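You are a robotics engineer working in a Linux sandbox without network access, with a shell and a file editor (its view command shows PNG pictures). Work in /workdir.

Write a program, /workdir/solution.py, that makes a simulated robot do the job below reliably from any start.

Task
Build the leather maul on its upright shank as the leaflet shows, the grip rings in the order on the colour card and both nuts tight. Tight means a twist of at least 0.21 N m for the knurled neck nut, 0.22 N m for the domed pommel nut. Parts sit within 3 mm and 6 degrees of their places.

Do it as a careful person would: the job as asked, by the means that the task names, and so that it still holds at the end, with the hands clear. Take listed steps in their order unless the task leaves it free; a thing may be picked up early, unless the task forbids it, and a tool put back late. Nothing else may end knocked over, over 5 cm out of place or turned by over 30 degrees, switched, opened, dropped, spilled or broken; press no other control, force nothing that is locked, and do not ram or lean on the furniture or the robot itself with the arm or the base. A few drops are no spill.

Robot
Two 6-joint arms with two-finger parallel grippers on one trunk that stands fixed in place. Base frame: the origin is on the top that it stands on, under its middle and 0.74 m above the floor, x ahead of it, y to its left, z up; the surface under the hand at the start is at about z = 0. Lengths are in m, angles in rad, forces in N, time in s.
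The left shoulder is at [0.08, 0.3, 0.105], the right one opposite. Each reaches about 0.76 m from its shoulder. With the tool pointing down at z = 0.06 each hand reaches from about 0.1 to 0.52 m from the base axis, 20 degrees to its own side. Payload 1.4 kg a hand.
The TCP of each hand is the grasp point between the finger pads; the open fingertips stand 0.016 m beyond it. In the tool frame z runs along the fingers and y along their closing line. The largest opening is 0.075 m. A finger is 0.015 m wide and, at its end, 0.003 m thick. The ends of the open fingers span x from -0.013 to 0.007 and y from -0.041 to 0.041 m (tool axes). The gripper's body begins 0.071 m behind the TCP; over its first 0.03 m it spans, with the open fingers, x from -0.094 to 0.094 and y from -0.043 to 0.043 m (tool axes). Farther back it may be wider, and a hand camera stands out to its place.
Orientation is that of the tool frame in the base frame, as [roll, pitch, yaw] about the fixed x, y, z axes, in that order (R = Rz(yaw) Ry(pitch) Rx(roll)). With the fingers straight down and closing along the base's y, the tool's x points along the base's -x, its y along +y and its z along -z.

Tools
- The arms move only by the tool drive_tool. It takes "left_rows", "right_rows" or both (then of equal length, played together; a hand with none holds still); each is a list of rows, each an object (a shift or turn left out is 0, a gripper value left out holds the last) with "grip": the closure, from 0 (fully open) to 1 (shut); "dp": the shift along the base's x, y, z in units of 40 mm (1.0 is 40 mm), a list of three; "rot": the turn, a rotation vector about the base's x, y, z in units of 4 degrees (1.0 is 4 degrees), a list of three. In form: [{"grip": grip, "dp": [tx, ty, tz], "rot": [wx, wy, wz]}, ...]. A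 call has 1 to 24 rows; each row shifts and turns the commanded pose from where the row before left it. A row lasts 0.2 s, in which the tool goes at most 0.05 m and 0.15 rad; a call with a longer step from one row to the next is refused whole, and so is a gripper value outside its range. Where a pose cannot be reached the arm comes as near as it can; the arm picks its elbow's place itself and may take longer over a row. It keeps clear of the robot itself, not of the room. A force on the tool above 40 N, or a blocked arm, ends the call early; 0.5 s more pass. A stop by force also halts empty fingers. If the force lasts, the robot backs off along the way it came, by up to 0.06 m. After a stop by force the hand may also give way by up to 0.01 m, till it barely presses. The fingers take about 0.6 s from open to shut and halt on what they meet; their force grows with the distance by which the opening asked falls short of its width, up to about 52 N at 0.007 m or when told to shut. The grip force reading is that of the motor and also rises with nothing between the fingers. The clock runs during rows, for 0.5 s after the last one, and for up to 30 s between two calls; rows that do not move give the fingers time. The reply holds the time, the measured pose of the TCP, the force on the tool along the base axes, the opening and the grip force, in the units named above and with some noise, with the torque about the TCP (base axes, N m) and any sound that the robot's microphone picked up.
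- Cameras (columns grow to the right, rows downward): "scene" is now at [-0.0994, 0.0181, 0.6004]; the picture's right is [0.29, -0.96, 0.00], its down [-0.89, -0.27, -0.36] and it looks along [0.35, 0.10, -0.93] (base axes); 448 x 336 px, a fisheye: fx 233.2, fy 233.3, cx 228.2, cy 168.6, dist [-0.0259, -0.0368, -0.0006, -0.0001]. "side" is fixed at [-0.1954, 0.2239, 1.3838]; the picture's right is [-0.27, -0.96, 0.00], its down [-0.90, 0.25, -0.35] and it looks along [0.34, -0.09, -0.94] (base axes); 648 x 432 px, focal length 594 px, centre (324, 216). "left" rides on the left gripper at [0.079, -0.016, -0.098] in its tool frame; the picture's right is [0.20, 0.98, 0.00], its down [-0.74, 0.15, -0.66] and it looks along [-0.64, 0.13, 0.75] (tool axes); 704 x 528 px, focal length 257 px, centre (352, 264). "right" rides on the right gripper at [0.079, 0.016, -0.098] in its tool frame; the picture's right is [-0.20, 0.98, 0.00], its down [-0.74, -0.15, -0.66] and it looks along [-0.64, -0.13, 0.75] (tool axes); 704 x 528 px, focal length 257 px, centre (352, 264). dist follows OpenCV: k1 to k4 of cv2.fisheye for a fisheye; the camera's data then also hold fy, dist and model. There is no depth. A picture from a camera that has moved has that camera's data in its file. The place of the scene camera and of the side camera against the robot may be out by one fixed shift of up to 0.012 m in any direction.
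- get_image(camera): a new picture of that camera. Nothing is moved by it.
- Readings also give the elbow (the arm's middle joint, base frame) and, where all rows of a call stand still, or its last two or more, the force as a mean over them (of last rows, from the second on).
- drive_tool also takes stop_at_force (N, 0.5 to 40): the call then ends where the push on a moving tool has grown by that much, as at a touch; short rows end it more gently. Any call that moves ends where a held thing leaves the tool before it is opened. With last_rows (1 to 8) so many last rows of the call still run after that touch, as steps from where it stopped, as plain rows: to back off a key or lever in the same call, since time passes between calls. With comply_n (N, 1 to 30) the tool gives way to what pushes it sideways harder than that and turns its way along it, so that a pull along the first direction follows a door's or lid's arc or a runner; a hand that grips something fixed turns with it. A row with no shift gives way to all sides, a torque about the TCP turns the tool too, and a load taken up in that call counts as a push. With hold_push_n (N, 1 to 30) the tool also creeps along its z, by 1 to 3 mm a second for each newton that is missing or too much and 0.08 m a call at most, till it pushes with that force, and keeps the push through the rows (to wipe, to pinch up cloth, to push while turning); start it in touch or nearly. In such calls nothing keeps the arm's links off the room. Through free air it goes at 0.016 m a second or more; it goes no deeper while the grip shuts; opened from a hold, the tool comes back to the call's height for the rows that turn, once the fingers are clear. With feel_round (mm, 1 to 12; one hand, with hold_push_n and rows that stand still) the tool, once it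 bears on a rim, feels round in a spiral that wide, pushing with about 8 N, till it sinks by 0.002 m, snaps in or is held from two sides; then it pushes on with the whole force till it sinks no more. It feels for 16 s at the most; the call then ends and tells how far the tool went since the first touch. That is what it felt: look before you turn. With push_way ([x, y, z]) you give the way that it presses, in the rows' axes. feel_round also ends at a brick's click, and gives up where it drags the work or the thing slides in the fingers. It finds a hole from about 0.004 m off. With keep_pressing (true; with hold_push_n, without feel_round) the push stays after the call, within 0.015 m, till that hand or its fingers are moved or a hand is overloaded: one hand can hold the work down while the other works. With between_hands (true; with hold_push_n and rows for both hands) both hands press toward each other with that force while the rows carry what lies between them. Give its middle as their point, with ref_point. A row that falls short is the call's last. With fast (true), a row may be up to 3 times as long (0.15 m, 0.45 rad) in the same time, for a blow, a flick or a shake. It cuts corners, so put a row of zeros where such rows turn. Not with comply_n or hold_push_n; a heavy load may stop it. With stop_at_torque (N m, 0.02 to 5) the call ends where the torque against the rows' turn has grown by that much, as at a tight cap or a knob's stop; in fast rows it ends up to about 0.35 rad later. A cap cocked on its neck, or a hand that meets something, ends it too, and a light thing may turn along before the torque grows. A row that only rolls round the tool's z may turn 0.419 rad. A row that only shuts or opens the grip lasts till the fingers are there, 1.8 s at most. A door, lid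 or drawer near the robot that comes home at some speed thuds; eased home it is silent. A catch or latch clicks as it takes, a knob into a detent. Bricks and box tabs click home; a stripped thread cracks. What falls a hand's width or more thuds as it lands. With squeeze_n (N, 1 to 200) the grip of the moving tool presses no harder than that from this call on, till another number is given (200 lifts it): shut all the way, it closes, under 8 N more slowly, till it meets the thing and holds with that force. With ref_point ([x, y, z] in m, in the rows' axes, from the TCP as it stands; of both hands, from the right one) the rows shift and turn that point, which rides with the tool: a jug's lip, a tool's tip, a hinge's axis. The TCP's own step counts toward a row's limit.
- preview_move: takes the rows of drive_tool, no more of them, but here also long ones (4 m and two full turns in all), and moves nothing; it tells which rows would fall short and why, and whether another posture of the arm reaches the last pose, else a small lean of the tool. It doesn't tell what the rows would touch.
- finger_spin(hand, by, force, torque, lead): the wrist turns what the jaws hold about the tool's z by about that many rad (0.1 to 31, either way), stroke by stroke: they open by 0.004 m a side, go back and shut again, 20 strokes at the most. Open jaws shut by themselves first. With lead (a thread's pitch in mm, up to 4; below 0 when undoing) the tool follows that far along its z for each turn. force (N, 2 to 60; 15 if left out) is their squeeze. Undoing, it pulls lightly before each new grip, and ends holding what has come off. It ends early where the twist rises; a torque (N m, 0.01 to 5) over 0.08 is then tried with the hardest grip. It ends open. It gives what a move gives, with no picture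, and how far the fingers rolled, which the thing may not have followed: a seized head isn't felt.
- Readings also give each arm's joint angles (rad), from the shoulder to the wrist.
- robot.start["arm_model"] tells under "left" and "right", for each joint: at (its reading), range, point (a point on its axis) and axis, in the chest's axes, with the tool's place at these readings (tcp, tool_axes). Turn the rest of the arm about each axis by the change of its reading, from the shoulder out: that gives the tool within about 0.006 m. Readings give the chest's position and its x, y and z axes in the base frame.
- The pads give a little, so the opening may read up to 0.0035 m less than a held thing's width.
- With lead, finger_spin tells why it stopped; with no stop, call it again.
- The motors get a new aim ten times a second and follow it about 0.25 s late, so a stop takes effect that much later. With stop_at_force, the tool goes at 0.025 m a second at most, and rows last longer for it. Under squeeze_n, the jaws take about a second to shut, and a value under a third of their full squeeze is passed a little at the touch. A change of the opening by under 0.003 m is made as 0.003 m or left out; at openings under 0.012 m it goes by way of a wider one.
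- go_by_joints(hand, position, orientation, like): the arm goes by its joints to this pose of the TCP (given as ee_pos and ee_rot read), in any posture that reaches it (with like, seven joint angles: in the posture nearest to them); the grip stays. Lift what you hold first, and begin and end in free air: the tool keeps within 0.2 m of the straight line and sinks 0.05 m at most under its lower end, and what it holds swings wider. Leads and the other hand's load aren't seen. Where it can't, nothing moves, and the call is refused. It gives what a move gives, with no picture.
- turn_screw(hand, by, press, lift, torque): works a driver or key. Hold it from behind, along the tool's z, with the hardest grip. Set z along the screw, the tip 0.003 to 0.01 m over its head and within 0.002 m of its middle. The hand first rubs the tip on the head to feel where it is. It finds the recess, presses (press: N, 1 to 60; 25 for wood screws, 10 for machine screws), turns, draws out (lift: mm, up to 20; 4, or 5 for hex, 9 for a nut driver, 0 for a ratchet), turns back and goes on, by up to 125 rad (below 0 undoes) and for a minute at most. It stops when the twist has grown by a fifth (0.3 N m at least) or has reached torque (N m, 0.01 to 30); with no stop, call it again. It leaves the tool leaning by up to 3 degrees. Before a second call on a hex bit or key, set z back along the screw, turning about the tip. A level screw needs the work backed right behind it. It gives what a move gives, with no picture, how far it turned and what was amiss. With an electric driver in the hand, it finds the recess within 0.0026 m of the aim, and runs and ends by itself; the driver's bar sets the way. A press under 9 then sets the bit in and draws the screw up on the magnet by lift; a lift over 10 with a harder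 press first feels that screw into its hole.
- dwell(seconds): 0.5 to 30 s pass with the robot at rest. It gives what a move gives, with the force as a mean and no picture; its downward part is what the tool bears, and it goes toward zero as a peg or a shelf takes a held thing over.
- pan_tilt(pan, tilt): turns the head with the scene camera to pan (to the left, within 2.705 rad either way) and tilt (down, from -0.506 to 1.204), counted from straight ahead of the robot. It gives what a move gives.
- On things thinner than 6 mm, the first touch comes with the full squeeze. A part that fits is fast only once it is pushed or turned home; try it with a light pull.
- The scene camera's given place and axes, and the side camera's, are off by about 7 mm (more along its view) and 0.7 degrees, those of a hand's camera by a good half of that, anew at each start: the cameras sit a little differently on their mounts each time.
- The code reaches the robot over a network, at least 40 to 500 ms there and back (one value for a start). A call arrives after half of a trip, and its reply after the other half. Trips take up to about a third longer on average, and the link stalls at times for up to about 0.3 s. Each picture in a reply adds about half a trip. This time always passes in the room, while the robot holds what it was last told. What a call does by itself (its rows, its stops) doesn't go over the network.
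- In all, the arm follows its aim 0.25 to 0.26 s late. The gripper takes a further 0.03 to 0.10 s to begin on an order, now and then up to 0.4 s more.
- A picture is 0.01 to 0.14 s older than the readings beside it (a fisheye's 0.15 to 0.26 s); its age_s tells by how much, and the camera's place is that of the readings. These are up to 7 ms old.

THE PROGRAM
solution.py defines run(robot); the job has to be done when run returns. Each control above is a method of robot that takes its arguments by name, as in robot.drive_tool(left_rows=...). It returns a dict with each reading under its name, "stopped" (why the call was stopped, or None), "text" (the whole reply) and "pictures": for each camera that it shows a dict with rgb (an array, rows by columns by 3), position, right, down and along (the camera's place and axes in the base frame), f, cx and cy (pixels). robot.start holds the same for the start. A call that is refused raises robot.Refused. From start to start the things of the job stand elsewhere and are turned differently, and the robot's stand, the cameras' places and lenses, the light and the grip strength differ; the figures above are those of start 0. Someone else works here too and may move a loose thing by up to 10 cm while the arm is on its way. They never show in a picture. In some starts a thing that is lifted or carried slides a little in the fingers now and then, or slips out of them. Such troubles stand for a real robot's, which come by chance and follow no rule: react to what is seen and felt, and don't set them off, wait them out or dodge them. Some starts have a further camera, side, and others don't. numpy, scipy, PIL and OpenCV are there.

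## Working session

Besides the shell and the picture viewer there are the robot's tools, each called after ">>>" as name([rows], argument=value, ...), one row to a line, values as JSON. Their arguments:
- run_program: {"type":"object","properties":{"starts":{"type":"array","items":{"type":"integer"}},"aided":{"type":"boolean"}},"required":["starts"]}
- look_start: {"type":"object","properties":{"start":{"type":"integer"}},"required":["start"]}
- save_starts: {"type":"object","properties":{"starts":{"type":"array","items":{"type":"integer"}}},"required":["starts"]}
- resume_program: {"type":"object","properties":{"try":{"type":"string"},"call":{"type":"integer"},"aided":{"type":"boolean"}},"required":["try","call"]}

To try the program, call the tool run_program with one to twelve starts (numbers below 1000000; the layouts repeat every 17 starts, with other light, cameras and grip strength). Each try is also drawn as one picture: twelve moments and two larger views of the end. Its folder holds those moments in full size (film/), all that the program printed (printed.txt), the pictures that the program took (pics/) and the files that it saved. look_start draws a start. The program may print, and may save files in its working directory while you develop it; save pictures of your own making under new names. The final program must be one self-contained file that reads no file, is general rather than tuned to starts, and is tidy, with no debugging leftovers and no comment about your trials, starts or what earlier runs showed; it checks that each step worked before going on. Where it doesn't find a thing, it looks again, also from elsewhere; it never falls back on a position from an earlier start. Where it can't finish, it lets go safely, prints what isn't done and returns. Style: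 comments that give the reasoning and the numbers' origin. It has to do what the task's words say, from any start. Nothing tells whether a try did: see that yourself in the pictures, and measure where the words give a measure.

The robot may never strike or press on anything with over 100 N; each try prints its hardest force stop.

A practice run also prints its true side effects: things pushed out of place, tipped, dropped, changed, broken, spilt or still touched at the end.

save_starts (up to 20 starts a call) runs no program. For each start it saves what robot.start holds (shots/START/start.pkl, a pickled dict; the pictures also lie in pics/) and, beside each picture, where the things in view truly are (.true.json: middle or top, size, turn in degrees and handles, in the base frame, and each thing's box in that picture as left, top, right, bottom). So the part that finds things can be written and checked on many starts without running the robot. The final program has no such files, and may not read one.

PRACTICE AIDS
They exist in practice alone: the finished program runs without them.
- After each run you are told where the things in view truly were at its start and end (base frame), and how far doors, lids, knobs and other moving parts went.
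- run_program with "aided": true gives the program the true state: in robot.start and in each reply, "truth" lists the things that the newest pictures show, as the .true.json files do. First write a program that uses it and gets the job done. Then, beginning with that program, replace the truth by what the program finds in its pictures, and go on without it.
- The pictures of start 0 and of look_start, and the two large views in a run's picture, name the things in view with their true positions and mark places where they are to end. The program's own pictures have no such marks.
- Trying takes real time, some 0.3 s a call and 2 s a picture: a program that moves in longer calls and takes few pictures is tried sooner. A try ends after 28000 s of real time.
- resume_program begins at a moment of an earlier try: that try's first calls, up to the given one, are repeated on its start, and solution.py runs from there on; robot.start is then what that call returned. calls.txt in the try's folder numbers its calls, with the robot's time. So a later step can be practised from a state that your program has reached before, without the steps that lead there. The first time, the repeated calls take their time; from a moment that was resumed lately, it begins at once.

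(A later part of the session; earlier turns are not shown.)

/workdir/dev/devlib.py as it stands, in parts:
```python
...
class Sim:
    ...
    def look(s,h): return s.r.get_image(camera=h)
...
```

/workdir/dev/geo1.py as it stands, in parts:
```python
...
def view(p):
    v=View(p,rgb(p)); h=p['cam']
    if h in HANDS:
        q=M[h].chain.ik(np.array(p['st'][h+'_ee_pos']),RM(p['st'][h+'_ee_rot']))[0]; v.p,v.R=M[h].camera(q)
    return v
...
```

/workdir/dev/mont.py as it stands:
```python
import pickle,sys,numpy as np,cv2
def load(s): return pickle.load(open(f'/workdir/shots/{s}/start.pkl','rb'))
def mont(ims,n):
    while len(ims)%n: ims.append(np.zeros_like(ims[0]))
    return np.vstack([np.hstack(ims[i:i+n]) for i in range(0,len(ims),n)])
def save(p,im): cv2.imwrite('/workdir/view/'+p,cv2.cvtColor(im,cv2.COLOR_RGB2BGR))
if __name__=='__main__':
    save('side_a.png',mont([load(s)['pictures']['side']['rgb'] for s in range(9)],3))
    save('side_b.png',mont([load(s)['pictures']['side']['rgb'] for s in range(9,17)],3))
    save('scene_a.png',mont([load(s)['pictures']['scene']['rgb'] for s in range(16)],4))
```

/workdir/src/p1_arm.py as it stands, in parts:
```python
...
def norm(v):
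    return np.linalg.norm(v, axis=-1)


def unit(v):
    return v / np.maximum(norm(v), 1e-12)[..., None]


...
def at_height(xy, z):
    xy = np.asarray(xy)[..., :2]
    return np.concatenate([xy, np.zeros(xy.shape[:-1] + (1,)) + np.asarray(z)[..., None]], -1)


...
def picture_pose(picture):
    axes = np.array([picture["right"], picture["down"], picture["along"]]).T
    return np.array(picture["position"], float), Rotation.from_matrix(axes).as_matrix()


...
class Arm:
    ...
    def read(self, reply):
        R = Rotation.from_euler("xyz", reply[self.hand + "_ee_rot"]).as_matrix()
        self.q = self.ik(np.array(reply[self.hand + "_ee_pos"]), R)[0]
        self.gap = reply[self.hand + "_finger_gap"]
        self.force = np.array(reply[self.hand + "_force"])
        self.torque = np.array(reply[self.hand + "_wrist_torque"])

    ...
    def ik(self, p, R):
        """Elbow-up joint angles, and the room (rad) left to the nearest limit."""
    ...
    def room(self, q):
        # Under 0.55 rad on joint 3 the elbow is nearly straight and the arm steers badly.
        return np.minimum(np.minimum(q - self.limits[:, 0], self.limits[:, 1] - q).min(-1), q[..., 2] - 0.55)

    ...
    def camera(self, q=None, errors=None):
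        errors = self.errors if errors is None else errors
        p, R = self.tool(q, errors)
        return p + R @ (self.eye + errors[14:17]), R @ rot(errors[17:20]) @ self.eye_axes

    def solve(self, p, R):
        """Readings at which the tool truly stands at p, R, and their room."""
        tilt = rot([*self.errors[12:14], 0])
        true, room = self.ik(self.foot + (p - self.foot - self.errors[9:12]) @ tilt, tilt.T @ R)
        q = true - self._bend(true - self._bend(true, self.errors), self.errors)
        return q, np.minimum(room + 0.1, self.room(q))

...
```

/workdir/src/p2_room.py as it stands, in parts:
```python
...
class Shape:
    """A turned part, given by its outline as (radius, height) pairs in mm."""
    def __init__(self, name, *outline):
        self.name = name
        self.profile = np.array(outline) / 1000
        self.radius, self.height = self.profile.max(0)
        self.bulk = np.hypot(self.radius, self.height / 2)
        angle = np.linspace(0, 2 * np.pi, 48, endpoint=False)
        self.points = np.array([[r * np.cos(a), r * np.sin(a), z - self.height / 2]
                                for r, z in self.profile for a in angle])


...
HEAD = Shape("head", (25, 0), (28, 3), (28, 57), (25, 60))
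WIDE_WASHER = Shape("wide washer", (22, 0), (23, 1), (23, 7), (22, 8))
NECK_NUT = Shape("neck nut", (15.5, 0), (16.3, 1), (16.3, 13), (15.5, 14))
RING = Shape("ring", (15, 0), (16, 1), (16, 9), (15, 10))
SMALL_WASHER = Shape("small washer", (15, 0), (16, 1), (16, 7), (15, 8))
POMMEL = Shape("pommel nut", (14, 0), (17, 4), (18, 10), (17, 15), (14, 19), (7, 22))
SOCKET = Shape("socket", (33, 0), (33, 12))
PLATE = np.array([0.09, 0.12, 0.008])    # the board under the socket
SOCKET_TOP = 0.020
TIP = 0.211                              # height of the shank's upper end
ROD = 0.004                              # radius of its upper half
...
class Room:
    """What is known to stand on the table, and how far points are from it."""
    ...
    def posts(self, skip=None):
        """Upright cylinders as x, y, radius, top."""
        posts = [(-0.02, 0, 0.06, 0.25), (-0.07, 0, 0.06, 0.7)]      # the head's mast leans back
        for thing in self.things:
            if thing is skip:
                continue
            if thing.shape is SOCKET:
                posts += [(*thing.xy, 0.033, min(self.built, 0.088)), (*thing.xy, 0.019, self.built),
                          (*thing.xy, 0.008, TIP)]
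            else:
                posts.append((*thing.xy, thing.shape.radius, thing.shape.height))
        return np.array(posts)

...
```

>>> run_program(starts=[102,103,106,107,110,112,115,116,118], aided=true)

```text
start 102: the program ran to its end; ended at 94 s after 49 calls; force stops 0; side effects: none; picture: runs/016_start102/film.png
truly, at the start (base frame, m): maul head middle [0.38, 0.026, 0.03], turned 109.0 degrees; wide brass washer middle [0.238, 0.388, 0.004], turned 100.0 degrees; leather grip ring middle [0.274, -0.277, 0.005], turned 88.0 degrees; leather grip ring middle [0.303, 0.229, 0.005], turned -41.0 degrees; leather grip ring middle [0.251, -0.084, 0.005], turned 87.0 degrees; leather grip ring middle [0.48, 0.016, 0.005], turned 152.0 degrees; leather grip ring middle [0.252, 0.16, 0.005], turned 106.0 degrees; leather grip ring middle [0.024, -0.145, 0.005], turned 115.0 degrees; leather grip ring middle [0.133, 0.181, 0.005], turned 146.0 degrees; leather grip ring middle [0.248, -0.142, 0.005], turned -154.0 degrees; leather grip ring middle [0.375, 0.152, 0.005], turned -72.0 degrees; small brass washer middle [0.141, -0.277, 0.004], turned -141.0 degrees; knurled neck nut middle [0.275, -0.212, 0.007], turned -41.0 degrees; domed pommel nut middle [0.154, 0.087, 0.011], turned 161.0 degrees; colour card middle [0.473, 0.358, 0.068], turned -107.0 degrees; leaflet middle [0.521, -0.262, 0.133], turned -91.0 degrees
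truly, at the end (base frame, m): maul head middle [0.38, 0.026, 0.03], turned 109.0 degrees; wide brass washer middle [0.238, 0.388, 0.004], turned 100.0 degrees; leather grip ring middle [0.274, -0.277, 0.005], turned 88.0 degrees; leather grip ring middle [0.303, 0.229, 0.005], turned -41.0 degrees; leather grip ring middle [0.251, -0.084, 0.005], turned 87.0 degrees; leather grip ring middle [0.48, 0.016, 0.005], turned 152.0 degrees; leather grip ring middle [0.252, 0.16, 0.005], turned 106.0 degrees; leather grip ring middle [0.024, -0.145, 0.005], turned 115.0 degrees; leather grip ring middle [0.133, 0.181, 0.005], turned 146.0 degrees; leather grip ring middle [0.248, -0.142, 0.005], turned -154.0 degrees; leather grip ring middle [0.375, 0.152, 0.005], turned -72.0 degrees; small brass washer middle [0.141, -0.277, 0.004], turned -141.0 degrees; knurled neck nut middle [0.275, -0.212, 0.007], turned -41.0 degrees; domed pommel nut middle [0.154, 0.087, 0.011], turned 161.0 degrees; colour card middle [0.473, 0.358, 0.068], turned -107.0 degrees; leaflet middle [0.521, -0.262, 0.133], turned -91.0 degrees
no shank

start 103: the program ran to its end; ended at 90 s after 47 calls; force stops 0; side effects: none; picture: runs/016_start103/film.png
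truly, at the start (base frame, m): maul head middle [0.104, -0.107, 0.03], turned -146.0 degrees; wide brass washer middle [0.224, -0.103, 0.004], turned 180.0 degrees; leather grip ring middle [0.361, -0.323, 0.005], turned 68.0 degrees; leather grip ring middle [0.391, 0.062, 0.005], turned 27.0 degrees; leather grip ring middle [0.326, -0.191, 0.005], turned -138.0 degrees; leather grip ring middle [0.235, 0.266, 0.005], turned -165.0 degrees; leather grip ring middle [0.195, 0.028, 0.005], turned 8.0 degrees; leather grip ring middle [0.335, -0.254, 0.005], turned -127.0 degrees; leather grip ring middle [0.222, 0.201, 0.005], turned 150.0 degrees; leather grip ring middle [0.352, -0.089, 0.005], turned -88.0 degrees; leather grip ring middle [0.358, 0.133, 0.005], turned 156.0 degrees; small brass washer middle [0.368, -0.034, 0.004], turned 54.0 degrees; knurled neck nut middle [0.253, -0.369, 0.007], turned 105.0 degrees; domed pommel nut middle [0.291, -0.115, 0.011], turned -105.0 degrees; colour card middle [0.416, 0.291, 0.068], turned -53.0 degrees; leaflet middle [0.536, -0.234, 0.133], turned -91.0 degrees
truly, at the end (base frame, m): maul head middle [0.104, -0.107, 0.03], turned -146.0 degrees; wide brass washer middle [0.224, -0.103, 0.004], turned 180.0 degrees; leather grip ring middle [0.361, -0.323, 0.005], turned 68.0 degrees; leather grip ring middle [0.391, 0.062, 0.005], turned 27.0 degrees; leather grip ring middle [0.326, -0.191, 0.005], turned -138.0 degrees; leather grip ring middle [0.235, 0.266, 0.005], turned -165.0 degrees; leather grip ring middle [0.195, 0.028, 0.005], turned 8.0 degrees; leather grip ring middle [0.335, -0.254, 0.005], turned -127.0 degrees; leather grip ring middle [0.222, 0.201, 0.005], turned 150.0 degrees;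 leather grip ring middle [0.352, -0.089, 0.005], turned -88.0 degrees; leather grip ring middle [0.358, 0.133, 0.005], turned 156.0 degrees; small brass washer middle [0.368, -0.034, 0.004], turned 54.0 degrees; knurled neck nut middle [0.253, -0.369, 0.007], turned 105.0 degrees; domed pommel nut middle [0.291, -0.115, 0.011], turned -105.0 degrees; colour card middle [0.416, 0.291, 0.068], turned -53.0 degrees; leaflet middle [0.536, -0.234, 0.133], turned -91.0 degrees
no shank

start 106: the program ran to its end; ended at 99 s after 47 calls; force stops 0; side effects: none; picture: runs/016_start106/film.png
truly, at the start (base frame, m): maul head middle [0.201, 0.102, 0.03], turned -121.0 degrees; wide brass washer middle [0.267, 0.332, 0.004], turned -169.0 degrees; leather grip ring middle [0.37, 0.066, 0.005], turned 16.0 degrees; leather grip ring middle [0.266, 0.397, 0.005], turned -3.0 degrees; leather grip ring middle [0.443, -0.019, 0.005], turned -35.0 degrees; leather grip ring middle [0.381, 0.327, 0.005], turned 155.0 degrees; leather grip ring middle [0.421, 0.477, 0.005], turned 155.0 degrees; leather grip ring middle [0.216, -0.026, 0.005], turned -69.0 degrees; leather grip ring middle [0.452, 0.143, 0.005], turned -148.0 degrees; leather grip ring middle [0.313, -0.002, 0.005], turned 76.0 degrees; leather grip ring middle [0.255, 0.475, 0.005], turned -47.0 degrees; small brass washer middle [0.438, -0.076, 0.004], turned -174.0 degrees; knurled neck nut middle [0.285, 0.088, 0.007], turned 94.0 degrees; domed pommel nut middle [0.144, -0.049, 0.011], turned -96.0 degrees; maul shank middle [0.33, 0.21, 0.11], turned -90.0 degrees; colour card middle [0.606, 0.422, 0.068], turned -92.0 degrees
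truly, at the end (base frame, m): maul head middle [0.201, 0.102, 0.03], turned -121.0 degrees; wide brass washer middle [0.267, 0.332, 0.004], turned -169.0 degrees; leather grip ring middle [0.37, 0.066, 0.005], turned 16.0 degrees; leather grip ring middle [0.266, 0.397, 0.005], turned -3.0 degrees; leather grip ring middle [0.443, -0.019, 0.005], turned -35.0 degrees; leather grip ring middle [0.381, 0.327, 0.005], turned 155.0 degrees; leather grip ring middle [0.421, 0.477, 0.005], turned 155.0 degrees; leather grip ring middle [0.216, -0.026, 0.005], turned -69.0 degrees; leather grip ring middle [0.452, 0.143, 0.005], turned -148.0 degrees; leather grip ring middle [0.313, -0.002, 0.005], turned 76.0 degrees; leather grip ring middle [0.255, 0.475, 0.005], turned -47.0 degrees; small brass washer middle [0.438, -0.076, 0.004], turned -174.0 degrees; knurled neck nut middle [0.285, 0.088, 0.007], turned 94.0 degrees; domed pommel nut middle [0.144, -0.049, 0.011], turned -96.0 degrees; maul shank middle [0.33, 0.21, 0.11], turned -90.0 degrees; colour card middle [0.606, 0.422, 0.068], turned -92.0 degrees
no leaflet

start 107: the program ran to its end; ended at 99 s after 48 calls; force stops 0; side effects: none; picture: runs/016_start107/film.png
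truly, at the start (base frame, m): maul head middle [0.294, 0.128, 0.03], turned -82.0 degrees; wide brass washer middle [0.128, 0.069, 0.004], turned 164.0 degrees; leather grip ring middle [0.152, -0.152, 0.005], turned -142.0 degrees; leather grip ring middle [0.268, 0.417, 0.005], turned -33.0 degrees; leather grip ring middle [0.274, -0.249, 0.005], turned -50.0 degrees; leather grip ring middle [0.442, 0.256, 0.005], turned 35.0 degrees; leather grip ring middle [0.27, 0.274, 0.005], turned -180.0 degrees; leather grip ring middle [0.236, 0.008, 0.005], turned 116.0 degrees; leather grip ring middle [0.34, 0.237, 0.005], turned -122.0 degrees; leather grip ring middle [0.153, -0.086, 0.005], turned 150.0 degrees; leather grip ring middle [0.181, 0.163, 0.005], turned -40.0 degrees; small brass washer middle [0.352, -0.085, 0.004], turned 10.0 degrees; knurled neck nut middle [0.408, -0.046, 0.007], turned -16.0 degrees; domed pommel nut middle [0.283, -0.128, 0.011], turned 178.0 degrees; leaflet middle [0.558, -0.312, 0.133], turned -92.0 degrees; colour card middle [0.575, 0.171, 0.068], turned -74.0 degrees
truly, at the end (base frame, m): maul head middle [0.294, 0.128, 0.03], turned -82.0 degrees; wide brass washer middle [0.128, 0.069, 0.004], turned 164.0 degrees; leather grip ring middle [0.152, -0.152, 0.005], turned -142.0 degrees; leather grip ring middle [0.268, 0.417, 0.005], turned -33.0 degrees; leather grip ring middle [0.274, -0.249, 0.005], turned -50.0 degrees; leather grip ring middle [0.442, 0.256, 0.005], turned 35.0 degrees; leather grip ring middle [0.27, 0.274, 0.005], turned -180.0 degrees; leather grip ring middle [0.236, 0.008, 0.005], turned 116.0 degrees; leather grip ring middle [0.34, 0.237, 0.005], turned -122.0 degrees; leather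 grip ring middle [0.153, -0.086, 0.005], turned 150.0 degrees; leather grip ring middle [0.181, 0.163, 0.005], turned -40.0 degrees; small brass washer middle [0.352, -0.085, 0.004], turned 10.0 degrees; knurled neck nut middle [0.408, -0.046, 0.007], turned -16.0 degrees; domed pommel nut middle [0.283, -0.128, 0.011], turned 178.0 degrees; leaflet middle [0.558, -0.312, 0.133], turned -92.0 degrees
no shank

start 110: the program ran to its end; ended at 92 s after 45 calls; force stops 0; side effects: none; picture: runs/016_start110/film.png
truly, at the start (base frame, m): maul head middle [0.347, 0.121, 0.03], turned 58.0 degrees; wide brass washer middle [0.083, -0.099, 0.004], turned 16.0 degrees; leather grip ring middle [0.115, -0.471, 0.005], turned -175.0 degrees; leather grip ring middle [0.203, -0.077, 0.005], turned -100.0 degrees; leather grip ring middle [0.398, -0.526, 0.005], turned -161.0 degrees; leather grip ring middle [0.22, -0.163, 0.005], turned 14.0 degrees; leather grip ring middle [0.458, -0.116, 0.005], turned 98.0 degrees; leather grip ring middle [0.272, -0.322, 0.005], turned 104.0 degrees; leather grip ring middle [0.295, -0.018, 0.005], turned -15.0 degrees; leather grip ring middle [0.343, -0.297, 0.005], turned -129.0 degrees; leather grip ring middle [0.539, -0.137, 0.005], turned 167.0 degrees; small brass washer middle [0.308, -0.521, 0.004], turned -162.0 degrees; knurled neck nut middle [0.456, -0.205, 0.007], turned -53.0 degrees; domed pommel nut middle [0.392, -0.387, 0.011], turned 69.0 degrees; maul shank middle [0.33, -0.19, 0.11], turned -90.0 degrees; colour card middle [0.472, 0.081, 0.068], turned -78.0 degrees
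truly, at the end (base frame, m): maul head middle [0.347, 0.121, 0.03], turned 58.0 degrees; wide brass washer middle [0.083, -0.099, 0.004], turned 16.0 degrees; leather grip ring middle [0.115, -0.471, 0.005], turned -175.0 degrees; leather grip ring middle [0.203, -0.077, 0.005], turned -100.0 degrees; leather grip ring middle [0.398, -0.526, 0.005], turned -161.0 degrees; leather grip ring middle [0.22, -0.163, 0.005], turned 14.0 degrees; leather grip ring middle [0.458, -0.116, 0.005], turned 98.0 degrees; leather grip ring middle [0.272, -0.322, 0.005], turned 104.0 degrees; leather grip ring middle [0.295, -0.018, 0.005], turned -15.0 degrees; leather grip ring middle [0.343, -0.297, 0.005], turned -129.0 degrees; leather grip ring middle [0.539, -0.137, 0.005], turned 167.0 degrees; small brass washer middle [0.308, -0.521, 0.004], turned -162.0 degrees; knurled neck nut middle [0.456, -0.205, 0.007], turned -53.0 degrees; domed pommel nut middle [0.392, -0.387, 0.011], turned 69.0 degrees; maul shank middle [0.33, -0.19, 0.11], turned -90.0 degrees; leaflet middle [0.599, -0.44, 0.133], turned -90.0 degrees

start 112: the program ran to its end; ended at 94 s after 47 calls; force stops 0; side effects: none; picture: runs/016_start112/film.png
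truly, at the start (base frame, m): maul head middle [0.387, 0.275, 0.03], turned -87.0 degrees; wide brass washer middle [0.27, 0.169, 0.004], turned -90.0 degrees; leather grip ring middle [0.23, -0.092, 0.005], turned -176.0 degrees; leather grip ring middle [0.233, 0.089, 0.005], turned -10.0 degrees; leather grip ring middle [0.256, -0.031, 0.005], turned -129.0 degrees; leather grip ring middle [0.306, 0.363, 0.005], turned -43.0 degrees; leather grip ring middle [0.174, 0.084, 0.005], turned -129.0 degrees; leather grip ring middle [0.434, 0.086, 0.005], turned -39.0 degrees; leather grip ring middle [0.51, 0.27, 0.005], turned -70.0 degrees; leather grip ring middle [0.497, 0.117, 0.005], turned 120.0 degrees; leather grip ring middle [0.135, 0.205, 0.005], turned 90.0 degrees; small brass washer middle [0.403, -0.052, 0.004], turned -39.0 degrees; knurled neck nut middle [0.414, 0.145, 0.007], turned 173.0 degrees; domed pommel nut middle [0.132, -0.071, 0.011], turned -152.0 degrees; leaflet middle [0.573, -0.231, 0.133], turned -89.0 degrees; colour card middle [0.62, 0.218, 0.068], turned -103.0 degrees
truly, at the end (base frame, m): maul head middle [0.387, 0.275, 0.03], turned -87.0 degrees; wide brass washer middle [0.27, 0.169, 0.004], turned -90.0 degrees; leather grip ring middle [0.23, -0.092, 0.005], turned -176.0 degrees; leather grip ring middle [0.233, 0.089, 0.005], turned -10.0 degrees; leather grip ring middle [0.256, -0.031, 0.005], turned -129.0 degrees; leather grip ring middle [0.306, 0.363, 0.005], turned -43.0 degrees; leather grip ring middle [0.174, 0.084, 0.005], turned -129.0 degrees; leather grip ring middle [0.434, 0.086, 0.005], turned -39.0 degrees; leather grip ring middle [0.51, 0.27, 0.005], turned -70.0 degrees; leather grip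 ring middle [0.497, 0.117, 0.005], turned 120.0 degrees; leather grip ring middle [0.135, 0.205, 0.005], turned 90.0 degrees; small brass washer middle [0.403, -0.052, 0.004], turned -39.0 degrees; knurled neck nut middle [0.414, 0.145, 0.007], turned 173.0 degrees; domed pommel nut middle [0.132, -0.071, 0.011], turned -152.0 degrees; leaflet middle [0.573, -0.231, 0.133], turned -89.0 degrees
no shank

start 115: the program ran to its end; ended at 106 s after 46 calls; force stops 0; side effects: none; picture: runs/016_start115/film.png
truly, at the start (base frame, m): maul head middle [0.162, 0.131, 0.03], turned 25.0 degrees; wide brass washer middle [0.464, -0.106, 0.004], turned 34.0 degrees; leather grip ring middle [0.139, -0.161, 0.005], turned -13.0 degrees; leather grip ring middle [0.235, -0.15, 0.005], turned -99.0 degrees; leather grip ring middle [0.402, -0.566, 0.005], turned -133.0 degrees; leather grip ring middle [0.176, -0.218, 0.005], turned -178.0 degrees; leather grip ring middle [0.409, 0.17, 0.005], turned -16.0 degrees; leather grip ring middle [0.352, -0.083, 0.005], turned -70.0 degrees; leather grip ring middle [0.197, 0.023, 0.005], turned -164.0 degrees; leather grip ring middle [0.442, -0.195, 0.005], turned -32.0 degrees; leather grip ring middle [0.369, -0.333, 0.005], turned -118.0 degrees; small brass washer middle [0.333, -0.501, 0.004], turned 174.0 degrees; knurled neck nut middle [0.225, -0.559, 0.007], turned 157.0 degrees; domed pommel nut middle [0.297, -0.337, 0.011], turned -22.0 degrees; maul shank middle [0.33, -0.19, 0.11], turned -90.0 degrees; leaflet middle [0.555, -0.499, 0.133], turned -95.0 degrees
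truly, at the end (base frame, m): maul head middle [0.162, 0.131, 0.03], turned 25.0 degrees; wide brass washer middle [0.464, -0.106, 0.004], turned 34.0 degrees; leather grip ring middle [0.139, -0.161, 0.005], turned -13.0 degrees; leather grip ring middle [0.235, -0.15, 0.005], turned -99.0 degrees; leather grip ring middle [0.402, -0.566, 0.005], turned -133.0 degrees; leather grip ring middle [0.176, -0.218, 0.005], turned -178.0 degrees; leather grip ring middle [0.409, 0.17, 0.005], turned -16.0 degrees; leather grip ring middle [0.352, -0.083, 0.005], turned -70.0 degrees; leather grip ring middle [0.197, 0.023, 0.005], turned -164.0 degrees; leather grip ring middle [0.442, -0.195, 0.005], turned -32.0 degrees; leather grip ring middle [0.369, -0.333, 0.005], turned -118.0 degrees; small brass washer middle [0.333, -0.501, 0.004], turned 174.0 degrees; knurled neck nut middle [0.225, -0.559, 0.007], turned 157.0 degrees; domed pommel nut middle [0.297, -0.337, 0.011], turned -22.0 degrees; maul shank middle [0.33, -0.19, 0.11], turned -90.0 degrees; leaflet middle [0.555, -0.499, 0.133], turned -95.0 degrees
no card

start 116: the program ran to its end; ended at 92 s after 47 calls; force stops 0; side effects: none; picture: runs/016_start116/film.png
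truly, at the start (base frame, m): maul head middle [0.334, 0.575, 0.03], turned -81.0 degrees; wide brass washer middle [0.137, 0.498, 0.004], turned -81.0 degrees; leather grip ring middle [0.275, 0.111, 0.005], turned 138.0 degrees; leather grip ring middle [0.194, 0.195, 0.005], turned 104.0 degrees; leather grip ring middle [0.234, 0.021, 0.005], turned -177.0 degrees; leather grip ring middle [0.426, 0.491, 0.005], turned 120.0 degrees; leather grip ring middle [0.285, 0.319, 0.005], turned -43.0 degrees; leather grip ring middle [0.435, 0.334, 0.005], turned 91.0 degrees; leather grip ring middle [0.413, 0.122, 0.005], turned -151.0 degrees; leather grip ring middle [0.265, -0.039, 0.005], turned -40.0 degrees; leather grip ring middle [0.513, 0.249, 0.005], turned -86.0 degrees; small brass washer middle [0.371, -0.005, 0.004], turned 151.0 degrees; knurled neck nut middle [0.145, 0.046, 0.007], turned -118.0 degrees; domed pommel nut middle [0.35, 0.06, 0.011], turned 166.0 degrees; maul shank middle [0.33, 0.21, 0.11], turned -90.0 degrees; colour card middle [0.622, 0.416, 0.068], turned -102.0 degrees
truly, at the end (base frame, m): maul head middle [0.334, 0.575, 0.03], turned -81.0 degrees; wide brass washer middle [0.137, 0.498, 0.004], turned -81.0 degrees; leather grip ring middle [0.275, 0.111, 0.005], turned 138.0 degrees; leather grip ring middle [0.194, 0.195, 0.005], turned 104.0 degrees; leather grip ring middle [0.234, 0.021, 0.005], turned -177.0 degrees; leather grip ring middle [0.426, 0.491, 0.005], turned 120.0 degrees; leather grip ring middle [0.285, 0.319, 0.005], turned -43.0 degrees; leather grip ring middle [0.435, 0.334, 0.005], turned 91.0 degrees; leather grip ring middle [0.413, 0.122, 0.005], turned -151.0 degrees; leather grip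 ring middle [0.265, -0.039, 0.005], turned -40.0 degrees; leather grip ring middle [0.513, 0.249, 0.005], turned -86.0 degrees; small brass washer middle [0.371, -0.005, 0.004], turned 151.0 degrees; knurled neck nut middle [0.145, 0.046, 0.007], turned -118.0 degrees; domed pommel nut middle [0.35, 0.06, 0.011], turned 166.0 degrees; maul shank middle [0.33, 0.21, 0.11], turned -90.0 degrees; colour card middle [0.622, 0.416, 0.068], turned -102.0 degrees
no leaflet

start 118: the program ran to its end; ended at 99 s after 44 calls; force stops 0; side effects: none; picture: runs/016_start118/film.png
truly, at the start (base frame, m): maul head middle [0.142, 0.083, 0.03], turned 40.0 degrees; wide brass washer middle [0.389, 0.019, 0.004], turned -51.0 degrees; leather grip ring middle [0.409, -0.365, 0.005], turned 28.0 degrees; leather grip ring middle [0.313, 0.195, 0.005], turned -167.0 degrees; leather grip ring middle [0.293, -0.433, 0.005], turned 78.0 degrees; leather grip ring middle [0.234, 0.093, 0.005], turned -127.0 degrees; leather grip ring middle [0.304, -0.004, 0.005], turned -169.0 degrees; leather grip ring middle [0.154, -0.37, 0.005], turned 29.0 degrees; leather grip ring middle [0.407, 0.117, 0.005], turned -51.0 degrees; leather grip ring middle [0.248, -0.047, 0.005], turned -175.0 degrees; leather grip ring middle [0.441, -0.075, 0.005], turned -21.0 degrees; small brass washer middle [0.15, -0.222, 0.004], turned 87.0 degrees; knurled neck nut middle [0.25, -0.332, 0.007], turned -109.0 degrees; domed pommel nut middle [0.27, -0.505, 0.011], turned 19.0 degrees; leaflet middle [0.549, -0.39, 0.133], turned -90.0 degrees; maul shank middle [0.28, -0.14, 0.11], turned -90.0 degrees
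truly, at the end (base frame, m): maul head middle [0.142, 0.083, 0.03], turned 40.0 degrees; wide brass washer middle [0.389, 0.019, 0.004], turned -51.0 degrees; leather grip ring middle [0.409, -0.365, 0.005], turned 28.0 degrees; leather grip ring middle [0.313, 0.195, 0.005], turned -167.0 degrees; leather grip ring middle [0.293, -0.433, 0.005], turned 78.0 degrees; leather grip ring middle [0.234, 0.093, 0.005], turned -127.0 degrees; leather grip ring middle [0.304, -0.004, 0.005], turned -169.0 degrees; leather grip ring middle [0.154, -0.37, 0.005], turned 29.0 degrees; leather grip ring middle [0.407, 0.117, 0.005], turned -51.0 degrees; leather grip ring middle [0.248, -0.047, 0.005], turned -175.0 degrees; leather grip ring middle [0.441, -0.075, 0.005], turned -21.0 degrees; small brass washer middle [0.15, -0.222, 0.004], turned 87.0 degrees; knurled neck nut middle [0.25, -0.332, 0.007], turned -109.0 degrees; domed pommel nut middle [0.27, -0.505, 0.011], turned 19.0 degrees; leaflet middle [0.549, -0.39, 0.133], turned -90.0 degrees; maul shank middle [0.28, -0.14, 0.11], turned -90.0 degrees
no card
```

```bash
cd /workdir/src
python3 - <<'EOF'
s=open('p2_room.py').read()
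s=s.replace('''        self.radius, self.height = self.profile.max(0)
        self.bulk = np.hypot(self.radius, self.height / 2)
''','''        self.radius, self.top = self.profile.max(0)
        self.height = self.top - self.profile[0, 1]
        self.middle = self.top - self.height / 2
        self.bulk = np.hypot(self.radius, self.height / 2)
''').replace("z - self.height / 2]","z - self.middle]").replace('''SOCKET = Shape("socket", (33, 0), (33, 12))''','''SOCKET = Shape("socket", (33, 8), (33, 20))''').replace("SOCKET_TOP = 0.020\n","").replace("SOCKET_TOP","SOCKET.top").replace("thing.shape.height","thing.shape.top")
open('p2_room.py','w').write(s)
EOF
cat > p3_see.py <<'EOF'
from p2_room import *  # build


# ---------------------------------------------------------------------------- pictures

def contrast(a, b):
    """Difference of two tones. Brightness counts half, since shadows and glare change it too."""
    d = a - b
    return norm(d - 0.5 * d.mean(-1, keepdims=True))


class View:
    """A picture and the place it was taken from.

    Tones are logarithms of the pixel values, so their differences do not depend on the
    light's strength or the camera's colour cast.
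    """

    def __init__(self, picture, arm=None):
        self.tone = np.log(cv2.GaussianBlur(picture["rgb"].astype(np.float32), (0, 0), 0.7) + 8)
        self.size = np.array(self.tone.shape[1::-1])
        self.f = np.array([picture["f"], picture.get("fy", picture["f"])])
        self.centre = np.array([picture["cx"], picture["cy"]]) - 0.5
        self.fisheye = picture.get("dist")
        self.p, self.R = picture_pose(picture)
        self.arm = arm
        if arm:
            R = self.R @ arm.eye_axes.T
            self.q = arm.ik(self.p - R @ arm.eye, R)[0]
            self.p, self.R = arm.camera(self.q)

    def project(self, points):
        d = (points - self.p) @ self.R
        if self.fisheye is None:
            return self.centre + self.f * d[..., :2] / np.maximum(d[..., 2:], 1e-3)
        angle = np.arctan2(norm(d[..., :2]), d[..., 2])[..., None]
        bent = angle * np.polyval([*self.fisheye[::-1], 1], np.minimum(angle, 1.1) ** 2)
        return self.centre + self.f * unit(d[..., :2]) * bent

    def shows(self, uv, border=2):
        inside = ((uv > border) & (uv < self.size - 1 - border)).all(-1)
        # A fisheye's picture is black beyond 0.92 focal lengths from its middle.
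        return inside if self.fisheye is None else inside & (norm((uv - self.centre) / self.f) < 0.92)

    def sample(self, uv):
        return sample(self.tone, uv)

    def outline(self, points, count=48):
        """Evenly spread places on the outline of a convex body: in space, in the picture, and
        the outward normals in the picture."""
        uv = self.project(points)
        hull = cv2.convexHull(uv.astype(np.float32), returnPoints=False)[:, 0]
        hull = np.r_[hull, hull[0]]
        way = np.r_[0, np.cumsum(norm(np.diff(uv[hull], axis=0)))]
        stations = (np.arange(count) + 0.5) / count * way[-1]
        rim = np.stack([np.interp(stations, way, column) for column in points[hull].T], 1)
        uv = self.project(rim)
        normals = unit(np.roll(uv, -1, 0) - np.roll(uv, 1, 0))[:, ::-1] * [1, -1]
        return rim, uv, normals * np.sign(((uv - uv.mean(0)) * normals).sum())

    def edges(self, uv, normals, reach):
        """Offset (px) and strength of the strongest edge within reach along each normal."""
        steps = np.arange(-reach - 1.5, reach + 1.6, 0.25)
        profile = self.sample(uv[:, None] + steps[:, None] * normals[:, None])
        strength, steps = contrast(profile[:, 8:], profile[:, :-8]), steps[4:-4]
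        best = np.argmax(strength * (1 - 0.3 * (steps / reach) ** 2), 1).clip(2, len(steps) - 3)
        before, peak, after = (strength[np.arange(len(uv)), best + k] for k in (-2, 0, 2))
        between = 0.25 * (before - after) / np.minimum(before - 2 * peak + after, -1e-6)
        return steps[best] + between.clip(-0.5, 0.5), peak

    def fit(self, shape, centre, reach=0.005):
        """Move an upright part until its outline lies on edges. Returns its centre and the share
        of the outline that found an edge."""
        centre = np.array(centre)
        scale = self.f[0] / norm(centre - self.p)
        for pixels in np.maximum(scale * reach * np.array([1, 0.5, 0.3]), 1.5):
            rim, uv, normals = self.outline(shape.points + centre)
            offsets, strength = self.edges(uv, normals, pixels)
            slopes = ((self.project(rim + 1e-4 * np.eye(3)[:, None]) - uv) * normals).sum(-1).T / 1e-4
            trust = np.minimum(strength / 0.15, 1) * self.shows(uv)
            weight = trust
            for _ in range(5):
                move = np.linalg.solve((slopes.T * weight) @ slopes + 100 * np.eye(3), (slopes.T * weight) @ offsets)
                miss = offsets - slopes @ move
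                weight = trust / (1 + (miss / (0.4 * pixels)) ** 2) ** 2
            centre += move
        return centre, np.mean(trust * np.exp(-0.5 * (miss / 0.6) ** 2))


def sample(image, uv):
    flat = uv.reshape(-1, uv.shape[-2], 2).astype(np.float32)
    return cv2.remap(image, flat, None, cv2.INTER_LINEAR, borderMode=cv2.BORDER_REPLICATE).reshape(*uv.shape[:-1], -1)


def find_round_things(view, shapes):
    """Places where a shape's outline parts two different tones all round, with an even
    surround. Yields (shape, centre) for a closer look."""
    pixel, corner = 0.002, view.p[:2] - 0.7
    axis = np.arange(700) * pixel
    table = at_height(corner + np.stack(np.meshgrid(axis, axis), -1), 0)
    from_above = cv2.GaussianBlur(view.sample(view.project(table)), (0, 0), 1)
    places = table[::2, ::2]
    rays = places - view.p
    # Flatter than 24 degrees or farther than 0.9 m the parts are too few pixels deep.
    usable = view.shows(view.project(places)) & (norm(rays) < min(0.9, view.p[2] / 0.4))
    if not usable.any():
        return
    around = np.linspace(0, 2 * np.pi, 12, endpoint=False)
    outward = np.c_[np.cos(around), np.sin(around)][:, None]
    for shape in shapes:
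        rim = rays[usable][:, :2] + shape.radius * outward
        # Seen from the camera, the outline is the top rim on the far side, the bottom rim on the near.
        z = np.where((rim * outward).sum(-1) > 0, shape.top, shape.top - shape.height)
        rim = view.p[:2] + rim * (view.p[2] / np.maximum(view.p[2] - z, 0.005))[..., None] - corner
        inner, outer = (sample(from_above, np.swapaxes(rim + side * outward, 0, 1)[:32000] / pixel) for side in (-0.005, 0.005))
        score = np.zeros(usable.shape)
        part = np.tanh(contrast(inner, outer) / 0.25) - 0.7 * np.tanh(contrast(outer, np.roll(outer, 1, 1)) / 0.25)
        score.flat[np.flatnonzero(usable)[:32000]] = part.mean(1)
        score = cv2.GaussianBlur(score, (0, 0), 0.6)
        for place, s in zip(places[(score > 0.25) & (score == maximum_filter(score, 7))], score[(score > 0.25) & (score == maximum_filter(score, 7))]):
            yield shape, at_height(place, shape.middle), s
EOF
cat > data.py <<'EOF'
import sys,glob,pickle,time; sys.path[:0]=['/workdir/dev']
from p3_see import *
import pics
from mont import mont,save
np.set_printoptions(precision=2,suppress=True,linewidth=190)
RUNS=sorted(d.split('/')[-1] for d in glob.glob('/workdir/runs/016_*'))
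SH={'maul head':HEAD,'wide brass washer':WIDE_WASHER,'leather grip ring':RING,'small brass washer':SMALL_WASHER,'knurled neck nut':NECK_NUT,'domed pommel nut':POMMEL,'maul shank':SOCKET}
import os
def load(run):
    d='/workdir/runs/'+run; log=pickle.load(open(d+'/log.pkl','rb'))
    files=sorted([f for f in glob.glob(d+'/pics/*.png') if not os.path.basename(f).startswith('000')],key=lambda f:int(os.path.basename(f).split('_')[0]))
    files=files[len(files)-sum(len(r['pictures']) for n,kw,r in log[1:]):]
    out=[]; st=log[0][2]; T={}
    for n,kw,r in log:
        for t in r.get('truth') or []: T.setdefault((t['name'],tuple(t['centre'])),t)
    for n,kw,r in log[1:]:
        if 'left_ee_pos' in r: st=r
        for cam,p in r['pictures'].items():
            f=files.pop(0); assert cam in f
            out.append(dict(p,cam=cam,file=f,st=st,rgb=cv2.imread(f)[...,::-1].copy()))
    return log[0][2],out,list(T.values())
def bright(im): return (255*(im/255.)**.7).astype(np.uint8)
EOF
cat > t1.py <<'EOF'
from data import *
ims=[]
for run,idx in ((RUNS[0],(2,4,11)),(RUNS[4],(1,5,12))):
    start,P,T=load(run); room=Room(start); A={a.hand:a for a in room.arms}
    for i in idx:
        p=P[i]; v=View(p,A.get(p['cam'])); t=time.time(); im=bright(p['rgb']); k=1
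        if p['cam']=='scene': k=704/448; im=cv2.resize(im,(704,528),interpolation=cv2.INTER_CUBIC)
        C=list(find_round_things(v,(RING,WIDE_WASHER,HEAD,SOCKET))); t1=time.time()-t
        F=[(sh,s,*v.fit(sh,c),c) for sh,c,s in C]; print(len(C),t1,time.time()-t)
        for sh,s,c,g,c0 in F:
            if g<.35: continue
            uv=(v.outline(sh.points+c)[1]+.5)*k-.5; col={RING:(255,0,255),WIDE_WASHER:(255,255,0),HEAD:(0,255,255),SOCKET:(255,0,0)}[sh]
            cv2.polylines(im,[np.int32(uv*16)],True,col,1,cv2.LINE_AA,4)
            if p['cam']!='scene': pass
            cv2.putText(im,f"{s*10:.0f}/{g*10:.0f}/{norm(c-v.p)/norm(c0-v.p):.2f}",np.int32(uv.max(0))+[0,10*(sh is WIDE_WASHER)],0,.35,col,1)
        ims.append(im)
save('a.png',mont(ims,3))
EOF
export OMP_NUM_THREADS=1; python3 t1.py
```

```text
99 0.49906182289123535 0.6622214317321777
83 0.2159562110900879 0.43504834175109863
49 0.23404765129089355 0.31677675247192383
71 0.5430660247802734 0.6586112976074219
64 0.2569255828857422 0.3458595275878906
65 0.2258150577545166 0.3093276023864746
```

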